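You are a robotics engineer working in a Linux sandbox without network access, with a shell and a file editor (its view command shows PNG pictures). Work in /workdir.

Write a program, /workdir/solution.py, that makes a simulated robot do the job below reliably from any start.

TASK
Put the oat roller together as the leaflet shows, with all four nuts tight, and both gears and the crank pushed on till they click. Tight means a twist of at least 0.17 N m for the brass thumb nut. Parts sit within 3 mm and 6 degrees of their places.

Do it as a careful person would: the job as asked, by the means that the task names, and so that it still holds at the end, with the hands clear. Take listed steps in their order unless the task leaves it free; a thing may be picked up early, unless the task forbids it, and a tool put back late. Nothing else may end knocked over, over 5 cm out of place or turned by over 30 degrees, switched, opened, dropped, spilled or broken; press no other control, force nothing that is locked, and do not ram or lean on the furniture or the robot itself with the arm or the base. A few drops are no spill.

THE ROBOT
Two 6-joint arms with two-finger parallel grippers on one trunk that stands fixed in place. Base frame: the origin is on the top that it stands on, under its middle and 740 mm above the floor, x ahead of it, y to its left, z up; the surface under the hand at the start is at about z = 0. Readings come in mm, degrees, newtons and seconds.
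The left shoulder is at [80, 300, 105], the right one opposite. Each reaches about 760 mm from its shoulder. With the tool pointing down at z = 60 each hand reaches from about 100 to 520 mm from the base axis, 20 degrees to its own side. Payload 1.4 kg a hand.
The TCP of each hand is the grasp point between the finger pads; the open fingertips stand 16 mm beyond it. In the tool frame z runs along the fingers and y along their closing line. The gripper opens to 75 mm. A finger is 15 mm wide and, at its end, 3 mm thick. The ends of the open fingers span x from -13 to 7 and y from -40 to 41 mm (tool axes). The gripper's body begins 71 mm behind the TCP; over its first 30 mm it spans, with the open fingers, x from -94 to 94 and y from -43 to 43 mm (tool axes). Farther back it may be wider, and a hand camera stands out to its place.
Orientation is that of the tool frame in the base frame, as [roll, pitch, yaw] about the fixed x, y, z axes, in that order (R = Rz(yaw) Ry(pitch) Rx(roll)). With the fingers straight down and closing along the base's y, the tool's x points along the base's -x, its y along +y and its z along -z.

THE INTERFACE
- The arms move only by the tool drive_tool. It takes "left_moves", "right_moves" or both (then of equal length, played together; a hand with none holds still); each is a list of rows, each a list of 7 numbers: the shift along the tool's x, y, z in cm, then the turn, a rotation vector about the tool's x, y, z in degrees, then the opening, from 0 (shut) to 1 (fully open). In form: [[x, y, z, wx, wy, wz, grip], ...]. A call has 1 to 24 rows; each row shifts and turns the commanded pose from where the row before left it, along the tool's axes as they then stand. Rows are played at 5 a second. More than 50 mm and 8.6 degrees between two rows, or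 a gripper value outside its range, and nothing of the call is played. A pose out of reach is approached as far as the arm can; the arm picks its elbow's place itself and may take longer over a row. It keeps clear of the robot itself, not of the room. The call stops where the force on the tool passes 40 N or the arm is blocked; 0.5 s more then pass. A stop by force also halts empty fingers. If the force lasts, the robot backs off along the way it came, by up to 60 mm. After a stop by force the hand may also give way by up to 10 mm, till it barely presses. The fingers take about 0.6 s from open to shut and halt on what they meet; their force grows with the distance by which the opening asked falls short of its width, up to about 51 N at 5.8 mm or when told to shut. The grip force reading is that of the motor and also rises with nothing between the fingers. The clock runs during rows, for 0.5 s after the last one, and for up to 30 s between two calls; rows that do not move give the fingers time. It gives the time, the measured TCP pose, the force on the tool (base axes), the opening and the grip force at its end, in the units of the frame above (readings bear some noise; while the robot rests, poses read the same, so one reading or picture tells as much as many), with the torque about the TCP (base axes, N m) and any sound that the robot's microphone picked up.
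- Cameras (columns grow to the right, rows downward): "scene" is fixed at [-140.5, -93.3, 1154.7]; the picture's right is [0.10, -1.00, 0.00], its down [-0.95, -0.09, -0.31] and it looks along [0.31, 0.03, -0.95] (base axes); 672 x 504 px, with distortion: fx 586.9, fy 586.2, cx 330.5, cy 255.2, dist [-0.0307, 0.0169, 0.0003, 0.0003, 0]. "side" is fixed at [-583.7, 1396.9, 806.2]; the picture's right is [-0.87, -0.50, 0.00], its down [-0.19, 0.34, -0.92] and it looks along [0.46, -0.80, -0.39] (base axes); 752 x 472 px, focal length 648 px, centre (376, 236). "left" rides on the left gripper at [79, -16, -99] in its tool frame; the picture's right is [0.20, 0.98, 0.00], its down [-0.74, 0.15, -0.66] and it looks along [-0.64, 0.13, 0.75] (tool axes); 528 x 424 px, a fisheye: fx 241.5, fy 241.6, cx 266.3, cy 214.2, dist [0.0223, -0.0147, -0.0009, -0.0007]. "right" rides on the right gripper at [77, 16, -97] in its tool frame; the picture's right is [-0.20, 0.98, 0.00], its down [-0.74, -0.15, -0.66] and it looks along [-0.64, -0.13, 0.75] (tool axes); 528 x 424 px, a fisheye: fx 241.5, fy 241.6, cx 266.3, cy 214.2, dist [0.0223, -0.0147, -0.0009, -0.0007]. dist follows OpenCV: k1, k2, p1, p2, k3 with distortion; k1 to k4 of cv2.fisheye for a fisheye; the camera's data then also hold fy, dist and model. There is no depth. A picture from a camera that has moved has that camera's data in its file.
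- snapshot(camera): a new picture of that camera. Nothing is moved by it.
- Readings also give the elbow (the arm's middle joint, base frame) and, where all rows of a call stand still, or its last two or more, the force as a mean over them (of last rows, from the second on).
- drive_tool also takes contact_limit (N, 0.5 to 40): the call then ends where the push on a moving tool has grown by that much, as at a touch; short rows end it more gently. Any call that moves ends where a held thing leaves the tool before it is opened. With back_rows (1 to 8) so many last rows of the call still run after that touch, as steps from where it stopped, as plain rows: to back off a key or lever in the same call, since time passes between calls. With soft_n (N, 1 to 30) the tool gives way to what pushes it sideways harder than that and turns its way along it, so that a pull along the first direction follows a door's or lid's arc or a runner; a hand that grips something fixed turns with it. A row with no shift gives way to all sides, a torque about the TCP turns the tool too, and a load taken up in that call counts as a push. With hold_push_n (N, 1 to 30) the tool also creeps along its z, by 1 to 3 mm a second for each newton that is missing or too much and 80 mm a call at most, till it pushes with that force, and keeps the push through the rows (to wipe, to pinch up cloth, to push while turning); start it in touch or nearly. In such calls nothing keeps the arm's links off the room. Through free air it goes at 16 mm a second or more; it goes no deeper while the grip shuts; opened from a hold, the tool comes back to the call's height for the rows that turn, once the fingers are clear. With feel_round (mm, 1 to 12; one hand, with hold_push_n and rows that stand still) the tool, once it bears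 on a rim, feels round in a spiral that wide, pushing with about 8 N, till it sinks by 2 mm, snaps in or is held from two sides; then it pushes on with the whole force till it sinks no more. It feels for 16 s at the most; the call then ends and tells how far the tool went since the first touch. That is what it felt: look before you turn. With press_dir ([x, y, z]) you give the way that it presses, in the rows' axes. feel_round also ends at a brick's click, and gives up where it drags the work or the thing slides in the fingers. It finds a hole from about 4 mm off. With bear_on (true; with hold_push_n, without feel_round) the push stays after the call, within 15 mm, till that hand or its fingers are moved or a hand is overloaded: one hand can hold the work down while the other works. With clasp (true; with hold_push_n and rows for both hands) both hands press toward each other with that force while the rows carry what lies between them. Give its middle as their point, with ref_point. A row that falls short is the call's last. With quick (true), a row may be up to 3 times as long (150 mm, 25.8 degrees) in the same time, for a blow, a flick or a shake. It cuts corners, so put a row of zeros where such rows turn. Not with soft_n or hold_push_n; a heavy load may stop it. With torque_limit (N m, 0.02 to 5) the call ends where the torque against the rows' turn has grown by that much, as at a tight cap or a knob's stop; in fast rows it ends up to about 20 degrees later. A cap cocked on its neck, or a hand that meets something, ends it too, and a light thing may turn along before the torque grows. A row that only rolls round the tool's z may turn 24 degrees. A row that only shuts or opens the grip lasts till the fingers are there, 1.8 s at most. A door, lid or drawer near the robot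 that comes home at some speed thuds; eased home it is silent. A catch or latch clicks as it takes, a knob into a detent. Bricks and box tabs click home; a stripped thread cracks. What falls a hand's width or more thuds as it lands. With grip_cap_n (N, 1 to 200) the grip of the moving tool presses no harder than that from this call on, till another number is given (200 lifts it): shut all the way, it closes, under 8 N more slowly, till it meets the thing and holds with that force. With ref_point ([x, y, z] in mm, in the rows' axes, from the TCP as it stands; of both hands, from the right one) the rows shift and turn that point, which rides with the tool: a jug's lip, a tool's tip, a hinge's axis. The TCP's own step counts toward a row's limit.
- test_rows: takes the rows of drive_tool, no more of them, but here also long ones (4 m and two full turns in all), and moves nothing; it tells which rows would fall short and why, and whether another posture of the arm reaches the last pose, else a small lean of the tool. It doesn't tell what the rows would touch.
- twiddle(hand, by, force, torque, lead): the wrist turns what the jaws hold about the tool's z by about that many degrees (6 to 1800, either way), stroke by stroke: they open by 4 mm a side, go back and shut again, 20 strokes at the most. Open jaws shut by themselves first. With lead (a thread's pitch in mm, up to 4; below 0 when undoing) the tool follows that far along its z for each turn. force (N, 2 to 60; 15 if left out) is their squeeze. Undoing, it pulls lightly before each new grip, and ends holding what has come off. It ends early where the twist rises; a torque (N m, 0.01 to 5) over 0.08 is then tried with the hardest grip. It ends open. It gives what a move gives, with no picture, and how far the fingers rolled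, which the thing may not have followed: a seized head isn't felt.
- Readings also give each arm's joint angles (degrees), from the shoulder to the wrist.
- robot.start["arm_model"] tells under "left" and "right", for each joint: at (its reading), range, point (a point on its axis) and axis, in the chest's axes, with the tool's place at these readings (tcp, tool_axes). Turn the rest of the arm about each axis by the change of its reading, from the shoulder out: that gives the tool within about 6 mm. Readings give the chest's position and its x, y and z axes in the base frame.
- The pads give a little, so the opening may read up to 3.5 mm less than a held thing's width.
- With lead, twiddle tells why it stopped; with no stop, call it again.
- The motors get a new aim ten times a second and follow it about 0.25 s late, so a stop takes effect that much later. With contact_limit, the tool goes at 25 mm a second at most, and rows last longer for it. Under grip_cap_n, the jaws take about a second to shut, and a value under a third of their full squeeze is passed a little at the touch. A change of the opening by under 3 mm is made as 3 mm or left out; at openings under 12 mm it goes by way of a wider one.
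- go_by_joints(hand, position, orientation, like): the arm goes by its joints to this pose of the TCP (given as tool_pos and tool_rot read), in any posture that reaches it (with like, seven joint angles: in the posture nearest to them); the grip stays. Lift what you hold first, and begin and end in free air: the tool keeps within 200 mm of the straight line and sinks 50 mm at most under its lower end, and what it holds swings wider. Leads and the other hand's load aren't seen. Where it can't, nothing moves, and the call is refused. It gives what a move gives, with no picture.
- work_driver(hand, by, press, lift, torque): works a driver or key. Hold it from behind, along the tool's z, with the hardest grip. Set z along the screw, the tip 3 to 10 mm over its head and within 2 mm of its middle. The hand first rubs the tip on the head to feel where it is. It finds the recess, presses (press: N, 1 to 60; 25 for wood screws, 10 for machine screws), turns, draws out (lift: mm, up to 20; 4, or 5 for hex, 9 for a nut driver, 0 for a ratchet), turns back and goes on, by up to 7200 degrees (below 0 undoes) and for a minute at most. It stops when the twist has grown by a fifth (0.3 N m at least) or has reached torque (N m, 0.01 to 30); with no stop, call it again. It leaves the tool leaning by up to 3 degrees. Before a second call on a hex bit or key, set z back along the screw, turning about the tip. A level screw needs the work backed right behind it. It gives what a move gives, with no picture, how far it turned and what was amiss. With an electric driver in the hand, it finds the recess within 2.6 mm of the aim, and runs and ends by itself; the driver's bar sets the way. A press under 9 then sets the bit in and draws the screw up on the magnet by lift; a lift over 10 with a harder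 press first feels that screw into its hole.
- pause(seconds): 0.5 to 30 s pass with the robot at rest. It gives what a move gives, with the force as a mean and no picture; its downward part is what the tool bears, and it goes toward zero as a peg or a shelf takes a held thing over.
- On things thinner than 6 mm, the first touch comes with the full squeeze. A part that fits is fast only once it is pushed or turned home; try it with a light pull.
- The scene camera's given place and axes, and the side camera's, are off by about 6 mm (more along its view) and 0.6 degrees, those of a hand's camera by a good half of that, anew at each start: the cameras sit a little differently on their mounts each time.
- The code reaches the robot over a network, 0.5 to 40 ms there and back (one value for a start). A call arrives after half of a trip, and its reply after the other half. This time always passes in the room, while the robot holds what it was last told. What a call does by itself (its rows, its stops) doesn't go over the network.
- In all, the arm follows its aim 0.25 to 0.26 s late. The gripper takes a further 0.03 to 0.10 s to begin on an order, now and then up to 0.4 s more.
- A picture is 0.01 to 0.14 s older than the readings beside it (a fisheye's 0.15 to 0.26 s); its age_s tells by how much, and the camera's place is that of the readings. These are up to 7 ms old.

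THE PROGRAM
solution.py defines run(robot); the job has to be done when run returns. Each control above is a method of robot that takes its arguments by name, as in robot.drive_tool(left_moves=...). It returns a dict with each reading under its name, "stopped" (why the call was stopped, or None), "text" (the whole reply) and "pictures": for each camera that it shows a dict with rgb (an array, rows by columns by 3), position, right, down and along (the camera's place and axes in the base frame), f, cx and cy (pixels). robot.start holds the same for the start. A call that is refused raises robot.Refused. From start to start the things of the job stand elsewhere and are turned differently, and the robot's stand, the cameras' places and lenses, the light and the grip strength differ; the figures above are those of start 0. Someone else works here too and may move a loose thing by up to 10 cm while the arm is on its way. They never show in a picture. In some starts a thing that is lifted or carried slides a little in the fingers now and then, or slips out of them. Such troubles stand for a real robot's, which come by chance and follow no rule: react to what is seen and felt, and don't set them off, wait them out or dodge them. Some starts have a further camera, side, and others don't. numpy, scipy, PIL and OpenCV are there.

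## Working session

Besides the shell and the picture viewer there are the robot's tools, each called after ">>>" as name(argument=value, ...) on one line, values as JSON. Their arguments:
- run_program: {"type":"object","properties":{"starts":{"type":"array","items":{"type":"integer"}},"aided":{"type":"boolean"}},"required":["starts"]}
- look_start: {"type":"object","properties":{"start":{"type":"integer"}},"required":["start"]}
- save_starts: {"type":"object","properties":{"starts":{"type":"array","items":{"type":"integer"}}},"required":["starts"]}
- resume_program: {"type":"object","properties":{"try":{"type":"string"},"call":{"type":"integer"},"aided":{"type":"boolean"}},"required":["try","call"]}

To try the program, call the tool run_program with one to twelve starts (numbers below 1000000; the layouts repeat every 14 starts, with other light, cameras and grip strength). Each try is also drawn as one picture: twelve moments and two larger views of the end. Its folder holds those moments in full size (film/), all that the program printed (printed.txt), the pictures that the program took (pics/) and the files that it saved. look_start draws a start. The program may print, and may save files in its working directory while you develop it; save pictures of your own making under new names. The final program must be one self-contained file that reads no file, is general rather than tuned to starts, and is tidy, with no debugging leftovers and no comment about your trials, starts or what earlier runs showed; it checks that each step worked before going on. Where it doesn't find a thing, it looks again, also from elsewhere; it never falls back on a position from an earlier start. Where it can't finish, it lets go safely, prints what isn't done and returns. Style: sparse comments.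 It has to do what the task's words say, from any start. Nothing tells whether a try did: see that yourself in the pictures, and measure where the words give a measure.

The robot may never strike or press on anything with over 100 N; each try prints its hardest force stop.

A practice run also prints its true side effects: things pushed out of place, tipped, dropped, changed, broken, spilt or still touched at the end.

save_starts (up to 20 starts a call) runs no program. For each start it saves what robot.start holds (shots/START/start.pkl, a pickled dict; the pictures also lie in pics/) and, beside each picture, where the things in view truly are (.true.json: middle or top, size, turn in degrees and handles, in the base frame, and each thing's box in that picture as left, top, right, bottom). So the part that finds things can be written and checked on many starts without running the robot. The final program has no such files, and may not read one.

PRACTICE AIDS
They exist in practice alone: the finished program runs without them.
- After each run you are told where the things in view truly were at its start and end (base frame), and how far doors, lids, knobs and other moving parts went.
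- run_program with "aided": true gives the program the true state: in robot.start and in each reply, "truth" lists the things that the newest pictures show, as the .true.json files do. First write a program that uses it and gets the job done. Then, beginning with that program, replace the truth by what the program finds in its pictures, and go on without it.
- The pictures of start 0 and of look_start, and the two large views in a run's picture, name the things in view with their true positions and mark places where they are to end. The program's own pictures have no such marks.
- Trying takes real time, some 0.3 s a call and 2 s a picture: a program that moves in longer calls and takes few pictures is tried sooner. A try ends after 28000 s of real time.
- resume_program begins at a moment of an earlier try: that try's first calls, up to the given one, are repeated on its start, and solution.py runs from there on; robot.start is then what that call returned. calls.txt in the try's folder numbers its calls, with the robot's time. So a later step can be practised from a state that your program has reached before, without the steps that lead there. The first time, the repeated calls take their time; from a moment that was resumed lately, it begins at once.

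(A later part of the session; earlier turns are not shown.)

```bash
cd /workdir; ls; wc -l src/*.py *.py
```

```text
ba1.pkl
ba1.py
ba2.pkl
ba2.py
ba_lib.py
col.py
dev.py
dims.py
e.py
exp_lib.py
fing.py
kin1.py
kin2.py
kin3.py
lib0.py
mkx.sh
ov.py
ov2.py
pics
runs
shots
solution.py
src
start0
t1.py
tr.py
truthpose.py
v
vw.py
  221 src/a_geom.py
  128 src/b_shape.py
   66 src/c_view.py
  123 src/d_parts.py
  381 src/e_world.py
   40 ba1.py
   55 ba2.py
   21 ba_lib.py
   10 col.py
   11 dev.py
   68 dims.py
   33 e.py
   43 exp_lib.py
   51 fing.py
   21 kin1.py
   18 kin2.py
   12 kin3.py
   31 lib0.py
    7 ov.py
    5 ov2.py
  264 solution.py
   14 t1.py
   14 tr.py
   14 truthpose.py
   15 vw.py
 1666 total
```

```bash
cd /workdir; cat src/a_geom.py src/b_shape.py
```

```text
from functools import cached_property, lru_cache
from itertools import product

import cv2
import numpy as np
from scipy.linalg import block_diag
from scipy.spatial import cKDTree
from scipy.spatial.transform import Rotation


# ---------------------------------------------------------------- poses

def unit(v):
    v = np.asarray(v, float)
    return v / (np.linalg.norm(v, axis=-1, keepdims=True) + 1e-12)


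def rotvec(w):
    return cv2.Rodrigues(np.asarray(w, float))[0]


def log_rot(R):
    return Rotation.from_matrix(R).as_rotvec()


def pose(R=None, p=(0, 0, 0)):
    T = np.eye(4)
    if R is not None:
        T[:3, :3] = R
    T[:3, 3] = p
    return T


def shift(x=0.0, y=0.0, z=0.0):
    return pose(None, (x, y, z))


def turn(axis, deg):
    a = np.radians(deg)
    i, j = (axis + 1) % 3, (axis + 2) % 3
    T = np.zeros(np.shape(a) + (4, 4))
    T[..., axis, axis] = T[..., 3, 3] = 1
    T[..., i, i] = T[..., j, j] = np.cos(a)
    T[..., j, i] = np.sin(a)
    T[..., i, j] = -T[..., j, i]
    return T


def rx(deg):
    return turn(0, deg)


def ry(deg):
    return turn(1, deg)


def rz(deg):
    return turn(2, deg)


def inv(T):
    return np.linalg.inv(T)


def apply(T, P):
    P = np.asarray(P, float)
    if T.ndim == 2:
        return P @ T[:3, :3].T + T[:3, 3]
    return P @ np.swapaxes(T[..., :3, :3], -1, -2) + (T[..., None, :3, 3] if P.ndim > 1 else T[..., :3, 3])


def moved(T, d):
    T = T.copy()
    T[..., :3, 3] += d
    return T


def nudge(T, twist):
    """T moved by a small turn and shift given in its own frame."""
    return T @ pose(rotvec(twist[:3]), twist[3:])


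def twist_of(T):
    return np.r_[log_rot(T[:3, :3]), T[:3, 3]]


def adjoint(T):
    R = T[:3, :3]
    return np.block([[R, np.zeros((3, 3))], [np.cross(T[:3, 3], R.T).T, R]])


def gap(A, B):
    """Distance (mm) and angle (degrees) between two poses."""
    c = (np.trace(A[:3, :3].T @ B[:3, :3]) - 1) / 2
    return float(np.linalg.norm(A[:3, 3] - B[:3, 3])), float(np.degrees(np.arccos(np.clip(c, -1, 1))))


def blend(A, B, t):
    R = A[:3, :3] @ rotvec(t * log_rot(A[:3, :3].T @ B[:3, :3]))
    return pose(R, (1 - t) * A[:3, 3] + t * B[:3, 3])


def yaw_of(T):
    return float(np.degrees(np.arctan2(T[1, 0] - T[0, 1], T[0, 0] + T[1, 1])))


def wrap(deg):
    return (deg + 180.0) % 360.0 - 180.0


DOWN = ry(180)


# ---------------------------------------------------------------- cameras

class Lens:
    def __init__(self, pic):
        self.fx, self.fy = pic['f'], pic.get('fy', pic['f'])
        self.cx, self.cy = pic['cx'], pic['cy']
        self.fish = pic.get('model') == 'fisheye'
        self.k = np.zeros(5)
        if pic.get('dist') is not None:
            self.k[:len(pic['dist'])] = pic['dist']
        self.h, self.w = pic['rgb'].shape[:2]

    def _bend(self, x, y):
        k1, k2, p1, p2, k3 = self.k
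        r2 = np.minimum(x * x + y * y, 2.0)
        g = 1 + r2 * (k1 + r2 * (k2 + r2 * k3))
        return (x * g + 2 * p1 * x * y + p2 * (r2 + 2 * x * x),
                y * g + p1 * (r2 + 2 * y * y) + 2 * p2 * x * y)

    def _swell(self, t):
        t2 = np.minimum(t * t, 2.2)
        k = self.k
        return 1 + t2 * (k[0] + t2 * (k[1] + t2 * (k[2] + t2 * k[3])))

    def project(self, P):
        P = np.asarray(P, float)
        x, y, z = P[..., 0], P[..., 1], P[..., 2]
        if self.fish:
            r = np.sqrt(x * x + y * y) + 1e-9
            t = np.arctan2(r, z)
            s = t * self._swell(t) / r
            x, y = x * s, y * s
        else:
            z = np.maximum(z, 1e-3)
            x, y = self._bend(x / z, y / z)
        return np.stack([self.cx + self.fx * x, self.cy + self.fy * y], -1)

    def rays(self, uv):
        uv = np.asarray(uv, float)
        a, b = (uv[..., 0] - self.cx) / self.fx, (uv[..., 1] - self.cy) / self.fy
        if self.fish:
            r = np.sqrt(a * a + b * b) + 1e-9
            t = r
            for _ in range(8):
                t = r / self._swell(t)
            return np.stack([a / r * np.sin(t), b / r * np.sin(t), np.cos(t)], -1)
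        x, y = a, b
        for _ in range(8):
            u, v = self._bend(x, y)
            x, y = x + a - u, y + b - v
        return unit(np.stack([x, y, np.ones_like(x)], -1))


def camera_pose(pic):
    u, _, vt = np.linalg.svd(np.array([pic['right'], pic['down'], pic['along']], float).T)
    return pose(u @ vt, pic['position'])


# ---------------------------------------------------------------- arm kinematics

UPPER, FORE, WRIST = 264.0, np.array([60.0, 245.0]), 74.0
TCP_FROM_WRIST = np.array([44.2, 0.0, 166.2])
STRAIGHT = float(np.degrees(np.arctan2(*FORE)))
Q_LOW = np.array([-148.0, -88, 2, -88, 2, -118])
Q_HIGH = np.array([173.0, 118, 175, 88, 178, 118])


class Chain:
    """Joints: yaw, three pitches, wrist swing, wrist roll."""

    def __init__(self, side):
        self.sign = -1.0 if side == 'left' else 1.0
        self.foot = np.array([60.0, -300.0 * self.sign, 104.8])

    def frames(self, q):
        q = np.moveaxis(np.asarray(q, float), -1, 0)
        F = [shift(*self.foot) @ rz(self.sign * q[0])]
        F.append(F[-1] @ shift(20) @ ry(q[1]))
        F.append(F[-1] @ shift(z=UPPER) @ ry(q[2]))
        F.append(F[-1] @ shift(-FORE[0], 0, FORE[1]) @ ry(q[3]))
        F.append(F[-1] @ shift(z=WRIST) @ rx(self.sign * (q[4] - 90)))
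        F.append(F[-1] @ rz(self.sign * q[5]))
        return F

    def forward(self, q):
        return self.frames(q)[-1] @ shift(*TCP_FROM_WRIST)

    def inverse(self, T):
        """Joint angles for one pose or a stack of poses, and the least margin to a limit (degrees)."""
        R = T[..., :3, :3]
        w = T[..., :3, 3] - R @ TCP_FROM_WRIST - self.foot
        yaw = np.arctan2(w[..., 1], w[..., 0])
        c, s = np.cos(yaw)[..., None], np.sin(yaw)[..., None]
        out, across, up = c * R[..., 0, :] + s * R[..., 1, :], c * R[..., 1, :] - s * R[..., 0, :], R[..., 2, :]
        pitch = np.arctan2(out[..., 2], up[..., 2]) % (2 * np.pi)
        swing = -np.arcsin(np.clip(across[..., 2], -1, 1))
        roll = np.arctan2(across[..., 0], across[..., 1])
        r = np.hypot(w[..., 0], w[..., 1]) - 20 - WRIST * np.sin(pitch)
        z = w[..., 2] - WRIST * np.cos(pitch)
        fore, kink = np.hypot(*FORE), np.arctan2(*FORE)
        cos_elbow = (r * r + z * z - UPPER ** 2 - fore ** 2) / (2 * UPPER * fore)
        elbow = np.arccos(np.clip(cos_elbow, -1, 1))
        shoulder = np.arctan2(r, z) - np.arctan2(fore * np.sin(elbow), UPPER + fore * np.cos(elbow))
        q = np.degrees(np.stack([self.sign * yaw, shoulder, elbow + kink, pitch - shoulder - elbow - kink,
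                                 np.pi / 2 + self.sign * swing, self.sign * roll], -1))
        margin = np.minimum(q - Q_LOW, Q_HIGH - q).min(-1)
        stretch = np.where(cos_elbow < 1, np.degrees(elbow) - 8, -8 - 100 * (cos_elbow - 1))
        return q, np.minimum(margin, stretch)


# ---------------------------------------------------------------- shapes

PAINTS = ('table', 'dark', 'green', 'red', 'brass', 'white', 'steel', 'wood')


class Shape:
    """A union of convex solids, with sampled creases, cylinder limbs and surface points."""

    def __init__(self, step=2.5):
        self.step = step
        self.solids, self.corners, self.paint = [], [], []
        self.lines, self.marks, self.rods = [], [], []

    def _along(self, a, b):
        a, b = np.asarray(a, float), np.asarray(b, float)
        n = int(np.linalg.norm(b - a) / self.step + 0.63) or 1
        return a + np.outer((np.arange(n) + 0.5) / n, b - a), np.tile(unit(b - a), (n, 1))

    def _circle(self, centre, axis, r, n=None):
        n = n or max(12, int(2 * np.pi * r / self.step))
        u, v = np.eye(3)[(axis + 1) % 3], np.eye(3)[(axis + 2) % 3]
        t = 2 * np.pi * (np.arange(n)[:, None] + 0.5) / n
        return centre + r * (np.cos(t) * u + np.sin(t) * v), np.cos(t) * v - np.sin(t) * u

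    def loft(self, a, b, paint, creases=True):
        """The convex solid between two matching polygons."""
        a, b = np.asarray(a, float), np.asarray(b, float)
        a2, b2 = np.roll(a, -1, 0), np.roll(b, -1, 0)
        normals = unit(np.vstack([np.cross(a, a2).sum(0), np.cross(b, b2).sum(0), np.cross(b2 - a, b - a2)]))
        corners = np.vstack([a, b])
        normals *= np.sign(np.sum(normals * (np.vstack([a[0], b[0], a]) - corners.mean(0)), 1))[:, None]
        self.solids.append(np.c_[normals, -(corners @ normals.T).max(0)])
        self.corners.append(corners)
        self.paint.append(paint)
        if creases:
            for ends in ((a, a2), (b, b2), (a, b)):
                self.lines += [self._along(p, q) for p, q in zip(*ends)]
        return self

    def prism(self, axis, lo, hi, outline, paint):
        return self.loft(*[[np.roll([h, *p], axis) for p in outline] for h in (lo, hi)], paint)

    def box(self, x, y, z, paint):
        return self.prism(2, *z, [(x[0], y[0]), (x[1], y[0]), (x[1], y[1]), (x[0], y[1])], paint)

    def rod(self, axis, lo, hi, r, paint, at=(0, 0), r_hi=None, rims=(True, True)):
        ends, radii = [np.roll([h, *at], axis).astype(float) for h in (lo, hi)], (r, r_hi or r)
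        self.loft(*[self._circle(e, axis, s, 12 if r < 8 else 20)[0] for e, s in zip(ends, radii)], paint, False)
        self.lines += [self._circle(e, axis, s) for e, s, rim in zip(ends, radii, rims) if rim]
        if r_hi is None:
            centres, axes = self._along(*ends)
            self.rods.append(np.c_[centres, axes, np.full(len(centres), r)])
        return self

    def hole(self, axis, level, r, at=(0, 0)):
        self.marks.append(self._circle(np.roll([level, *at], axis), axis, r))
        return self

    def depth(self, P):
        """Signed distance (a lower bound) of points from each solid."""
        return np.maximum.reduceat(P @ self.planes[:, :3].T + self.planes[:, 3], self.first, -1)

    def done(self):
        self.planes = np.vstack(self.solids)
        self.first = np.cumsum([0] + [len(s) for s in self.solids[:-1]])
        self.hull = np.vstack(self.corners)
        self.middle = (self.hull.min(0) + self.hull.max(0)) / 2
        self.radius = np.linalg.norm(self.hull - self.middle, axis=1).max()
        P, D = (np.vstack(x) for x in zip(*self.lines))
        u = unit(np.cross(D, [0.31, 0.53, 0.79]))
        t = np.arange(16)[:, None, None] * np.pi / 8
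        inside = self.depth(P + 0.7 * (np.cos(t) * u + np.sin(t) * np.cross(D, u))).min(-1) < 1e-6
        count = inside.sum(0)
        crease = (count < 7) | ((count > 9) & (count < 15))
        P, D = (np.vstack(x) for x in zip((P[crease], D[crease]), *self.marks))
        rods = np.vstack(self.rods) if self.rods else np.zeros((0, 7))
        self.point = np.vstack([P, rods[:, :3], rods[:, :3]])
        self.along = np.vstack([D, rods[:, 3:6], rods[:, 3:6]])
        self.limb = np.r_[np.zeros(len(P)), rods[:, 6], -rods[:, 6]]
        return self

    @cached_property
    def skin(self):
        """Points on the outer surface, some 3 mm apart, and the paint at each."""
        points, paints = [], []
        for corners, paint in zip(self.corners, self.paint):
            a, b = np.split(corners, 2)
            a2, b2 = np.roll(a, -1, 0), np.roll(b, -1, 0)
            quads = list(zip(a, a2, b, b2))
            quads += [(p, q, cap.mean(0), cap.mean(0)) for cap, cap2 in ((a, a2), (b, b2)) for p, q in zip(cap, cap2)]
            for p, q, r, s in quads:
                u = np.linspace(0, 1, int(max(np.linalg.norm(q - p), np.linalg.norm(s - r)) / 2) + 2)[:, None]
                v = np.linspace(0, 1, int(np.linalg.norm(r - p) / 2) + 2)[:, None, None]
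                points.append(((1 - v) * (p + u * (q - p)) + v * (r + u * (s - r))).reshape(-1, 3))
                paints.append(np.full(len(points[-1]), PAINTS.index(paint)))
        P, paints = np.vstack(points), np.concatenate(paints)
        keep = np.unique(np.round(P / 3).astype(int), axis=0, return_index=True)[1]
        keep = keep[self.depth(P[keep]).min(1) > -0.3]
        return P[keep], paints[keep]

    def edges(self, eye):
        """Edge points as seen from eye (in the shape's frame)."""
        v = eye - self.point
        v -= self.along * np.sum(v * self.along, 1)[:, None]
        s = np.abs(self.limb) / np.maximum(np.linalg.norm(v, axis=1), 2 * np.abs(self.limb) + 1e-6)
        v = unit(v)
        return (self.point + (np.abs(self.limb) * s)[:, None] * v
                + (self.limb * np.sqrt(1 - s * s))[:, None] * np.cross(self.along, v))

    def cast(self, eye, P, swell=0.0):
        """Fraction of the way from eye to each point at which each solid is entered (inf: missed)."""
        a = self.planes[:, :3] @ eye + self.planes[:, 3] - swell
        b = (P - eye) @ self.planes[:, :3].T
        t = -a / np.where(np.abs(b) < 1e-9, 1e-9, b)
        enter = np.maximum.reduceat(np.where(b <= -1e-9, t, 0.0), self.first, 1)
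        leave = np.minimum.reduceat(np.where(b > -1e-9, t, np.inf), self.first, 1)
        return np.where(enter < leave, enter, np.inf)

    def hides(self, eye, P, swell=-0.25):
        d = unit(P - eye)
        c = self.middle - eye
        near = np.flatnonzero(np.linalg.norm(c - d * np.maximum(d @ c, 0)[:, None], axis=1) < self.radius + abs(swell))
        out = np.zeros(len(P), bool)
        if len(near):
            out[near] = self.cast(eye, P[near], swell).min(1) < 1
        return out
```

```bash
cd /workdir; cat src/c_view.py src/d_parts.py
```

```text
# ---------------------------------------------------------------- pictures

def lookup(image, uv, mode=cv2.INTER_LINEAR):
    flat = np.clip(np.asarray(uv, np.float32).reshape(-1, 2), -9, 9000)
    grid = np.zeros((len(flat) // 512 + 1, 512, 2), np.float32)
    grid.reshape(-1, 2)[:len(flat)] = flat
    out = cv2.remap(image, grid, None, mode).reshape(grid.size // 2, -1)[:len(flat)]
    return out.reshape(uv.shape[:-1] + image.shape[2:])


class View:
    def __init__(self, pic):
        self.lens = Lens(pic)
        self.rgb = pic['rgb'][..., :3].astype(np.float32)
        self.soft = cv2.GaussianBlur(self.rgb, (0, 0), 0.5)
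        grain = np.abs(self.rgb - cv2.blur(self.rgb, (3, 3)))[self.rgb.sum(2) > 60]
        self.floor = 2.0 + 1.2 * float(np.median(grain))
        self.fields = {}

    def field(self, blur):
        """Edge strength with its doubled direction angle, blurred."""
        if not self.fields:
            im = cv2.GaussianBlur(self.rgb, (0, 0), 0.8)
            gx, gy = cv2.Scharr(im, -1, 1, 0) / 32, cv2.Scharr(im, -1, 0, 1) / 32
            a, b = (gx * gx - gy * gy).sum(2), 2 * (gx * gy).sum(2)
            power = np.hypot(a, b)
            size = np.sqrt(power)
            local = cv2.dilate(size, np.ones((5, 5), np.uint8))
            scale = power / (power + 4 * self.floor ** 2) * size / (local + 1e-3) / (power + 1e-3)
            self.fields[0] = np.dstack([a * scale, b * scale]).astype(np.float32)
        if blur not in self.fields:
            self.fields[blur] = cv2.GaussianBlur(self.fields[0], (0, 0), blur) * np.float32(np.hypot(1, blur))
        return self.fields[blur]

    def inside(self, Pc, uv):
        ok = (uv[..., 0] > 3) & (uv[..., 0] < self.lens.w - 4) & (uv[..., 1] > 3) & (uv[..., 1] < self.lens.h - 4)
        return ok & (unit(Pc)[..., 2] > 0.47)

    def trace(self, Pc, Dc):
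        """Pixels of edge points, their normals, and the pixels moved along these per mm."""
        uv = self.lens.project(Pc)
        J = np.stack([self.lens.project(Pc + 0.05 * e) - uv for e in np.eye(3)], -1) / 0.05
        t = np.einsum('nij,nj->ni', J, Dc)
        n = unit(t)[:, ::-1] * [1, -1]
        return uv, n, np.einsum('ni,nij->nj', n, J), np.linalg.norm(t, axis=1)

    def peaks(self, uv, n, reach):
        """Offsets along n of the colour edges near uv, and their strengths (0 to 1)."""
        s = np.arange(-reach - 1, reach + 1.01, 0.5)
        line = uv[:, None] + s[:, None] * n[:, None]
        t = (n[:, ::-1] * [1, -1])[:, None]
        profile = sum(lookup(self.soft, line + k * t, cv2.INTER_CUBIC) for k in (-1, 0, 1)) / 3
        g = np.linalg.norm(profile[:, 2:] - profile[:, :-2], axis=2)
        a, b, c = g[:, :-2], g[:, 1:-1], g[:, 2:]
        offset = s[2:-2] + 0.25 * np.clip((a - c) / np.minimum(a - 2 * b + c, -1e-6), -1, 1)
        strength = b * b / (b * b + 6 * self.floor ** 2) * np.sqrt(b / (b.max(1, keepdims=True) + 1e-6))
        return offset, np.where((b >= a) & (b > c) & (b > self.floor), strength, 0.0)


def associate(offset, strength, expected, spread):
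    """The likeliest edge for each point, and its weight."""
    like = strength * np.exp(-0.5 * ((offset - expected[:, None]) / spread) ** 2)
    rows, best = np.arange(len(like)), like.argmax(1)
    return offset[rows, best], like[rows, best] ** 2 / (like.sum(1) + 0.1) / 0.9


# ---------------------------------------------------------------- the kit
# Kit frame: origin under the middle of the base, x along the rollers toward the gears, y toward the back stop.

PLATE, FRAME_TOP, BAR_TOP, STUD_TOP, SHAFT_Z = 18.0, 100.0, 110.0, 124.0, 94.5
STUD_X, STUD_Y, ROLLER_Y = 39.0, 42.0, 16.0
STUDS = [(a * STUD_X, b * STUD_Y) for a in (-1, 1) for b in (-1, 1)]


def add_walls(s, lo, hi, wall, paint):
    def ring(x, y, z):
        return [(-x, -y, z), (x, -y, z), (x, y, z), (-x, y, z)]
    loops = [(ring(x, y, z), ring(x - wall, y - wall, z)) for x, y, z in (lo, hi)]
    for k in range(4):
        s.loft(*[[out[k - 1], out[k], inner[k], inner[k - 1]] for out, inner in loops], paint)


@lru_cache(None)
def shape_of(kind):
    s = Shape(1.5 if kind in ('nut', 'white gear', 'brass gear') else 2.5)
    if kind == 'base':
        s.box((-85, 85), (-72, 72), (0, PLATE), 'dark').box((-26, 26), (59.5, 66), (PLATE, 30), 'dark')
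        for at in STUDS:
            s.rod(2, PLATE, STUD_TOP, 2.9, 'steel', at)
    elif kind == 'frame':
        s.box((-7.9, 7.9), (-54, 54), (0, 71.5), 'green').box((7.9, 22), (-54, 54), (0, 6), 'green')
        s.prism(0, -7.9, 7.9, [(-10.5, 71.5), (10.5, 71.5), (10.5, 80), (8.5, 82), (-8.5, 82), (-10.5, 80)], 'green')
        for a in (-1, 1):
            s.prism(0, -7.9, 7.9, [(a * 21.5, 71.5), (a * 54, 71.5), (a * 54, 82), (a * 23.5, 82), (a * 21.5, 80)], 'green')
            s.hole(2, 82, 3.9, (0, a * STUD_Y))
    elif kind == 'bar':
        s.box((-8, 8), (-54, 54), (0, 9.8), 'steel').rod(2, 9.8, 21, 2.3, 'steel')
        s.hole(2, 9.8, 3.8, (0, -STUD_Y)).hole(2, 9.8, 3.8, (0, STUD_Y))
    elif kind == 'nut':
        s.rod(2, 4, 15, 11.75, 'brass').hole(2, 15, 3.1)
    elif kind == 'white gear':
        s.rod(2, 0, 12, 17.6, 'white').hole(2, 12, 3.8).hole(2, 0, 3.8)
    elif kind == 'brass gear':
        s.rod(2, 0, 12, 14.2, 'brass').hole(2, 12, 5).hole(2, 0, 5)
    elif kind == 'fluted roller':
        s.rod(0, -30, 30, 15.5, 'steel').rod(0, -46, -30, 4.9, 'steel').rod(0, 30, 72, 4.9, 'steel')
    elif kind == 'black roller':
        s.rod(0, -30, 30, 15.5, 'dark').rod(0, -46, -30, 4.9, 'steel').rod(0, 30, 48, 4.9, 'steel')
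        s.rod(0, 48, 58.5, 4, 'steel')
    elif kind == 'crank':
        s.rod(0, 0, 17, 10.8, 'green').hole(0, 0, 5).box((11.2, 17), (-6.5, 6.5), (-55, 0), 'green')
        s.rod(0, 11.2, 17, 6.5, 'green', (0, -55)).rod(0, 21, 58, 11, 'wood', (0, -55), rims=(False, False))
        s.rod(0, 58, 61, 11, 'wood', (0, -55), 8, rims=(False, True))
    elif kind == 'hopper':
        levels = [(30, 20.6, 0), (30, 20.6, 26), (54, 46, 66), (54, 46, 76)]
        for lo, hi in zip(levels, levels[1:]):
            add_walls(s, lo, hi, 3, 'white')
        for a in (-1, 1):
            s.box((a * 30, a * 47), (-20, 20), (0, 4.5), 'white').hole(2, 4.5, 3.6, (a * STUD_X, 0))
    elif kind == 'lid':
        s.box((-56, 56), (-48, 48), (6, 10.8), 'red').box((-49, 49), (-41, 41), (0, 6), 'red').rod(2, 15, 33, 12.5, 'red')
    elif kind == 'box':
        add_walls(s, (29, 58.4, 0), (29, 58.4, 40), 4.4, 'wood')
        s.box((-25, 25), (-55, 55), (0, 4), 'wood').rod(1, -77.5, -62.5, 9.4, 'red', (22, 0))
        s.rod(1, -62.5, -58.4, 5.5, 'red', (22, 0))
    elif kind == 'cradle':
        s.box((-50, 50), (-48, 48), (0, 4), 'wood')
        for x in ((-44, -34), (34, 44)):
            s.box(x, (-48, 48), (4, 20.5), 'wood')
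            for y in ((-48, -37.4), (-22.6, 22.6), (37.4, 48)):
                s.box(x, y, (20.5, 29.5), 'wood')
    elif kind == 'leaflet':
        s.step = 8
        s.prism(1, -213, 213, [(0, 0), (263, 152), (0, 152)], 'white')
    return s.done()


ROUND = ('nut', 'white gear', 'brass gear')
ROLLERS = ('fluted roller', 'black roller')
COUNT = {'base': 1, 'leaflet': 1, 'lid': 1, 'hopper': 1, 'frame': 2, 'box': 1, 'cradle': 1, 'crank': 1,
         'bar': 2, 'white gear': 1, 'brass gear': 1, 'nut': 4}
WEIGHT = {'frame': 4.0, 'bar': 1.3, 'fluted roller': 2.0, 'black roller': 1.0, 'hopper': 0.8, 'lid': 0.8,
          'box': 0.6, 'crank': 0.6}


# ---------------------------------------------------------------- the hand (tool frame)

FINGER = [(15.4, 5.5, -5, 0, 3.1, 3.1), (0, 5.7, -18.4, 0, 5.4, 5), (-30.6, 6.5, -46, 2, 14.5, 4), (-60, 6.1, -80, 3.6, 28, 15)]
FINGER_BULK = [(16, 7, -7, 0, 3.2, 3.2), (0, 7, -21, 0, 5.8, 5.8), (-31, 7.5, -49, 0, 15, 12), (-71, 8, -94, 0, 32, 30)]


def camera_mount(sign):
    R = np.array([[-sign * 0.2029, -0.7385, -0.6430], [0.9792, -sign * 0.1531, -sign * 0.1331], [0, -0.6566, 0.7542]])
    u, _, vt = np.linalg.svd(R)
    return pose(u @ vt, (79.0, sign * 16.4, -99.5))


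def add_fingers(s, sections, opening):
    for side in (-1, 1):
        loops = [[(x, side * (opening / 2 + y), z) for x, y in ((front, inner), (front, outer), (back, rear), (back, inner))]
                 for z, front, back, inner, outer, rear in sections]
        for a, b in zip(loops, loops[1:]):
            s.loft(a, b, 'dark', False)
            s.marks += [s._along(p, q) for p, q in zip(a, b)]
        s.marks += [s._along(loops[0][k], loops[0][k - 1]) for k in range(4)]
    s.lines = s.marks[:1]


@lru_cache(64)
def finger_shape(opening):
    s = Shape(1.5)
    add_fingers(s, FINGER, opening)
    return s.done()


@lru_cache(256)
def hand_shape(opening, sign=None):
    """The room that the hand takes; with sign, that arm's camera is included."""
    s = Shape(20)
    add_fingers(s, FINGER_BULK, opening)
    half = max(45, opening / 2 + 32)
    s.box((-94, 8), (-half, half), (-84, -62), 'dark').box((-88, 0), (-48, 48), (-100, -84), 'dark')
    s.rod(2, -200, -100, 33, 'dark', (-44, 0))
    if sign:
        y = sign * 16.4
        s.box((60, 99), (y - 17, y + 17), (-120, -82), 'dark').box((-20, 70), sorted((-sign * 8, y + sign * 7)), (-124, -96), 'dark')
    return s.done()
```

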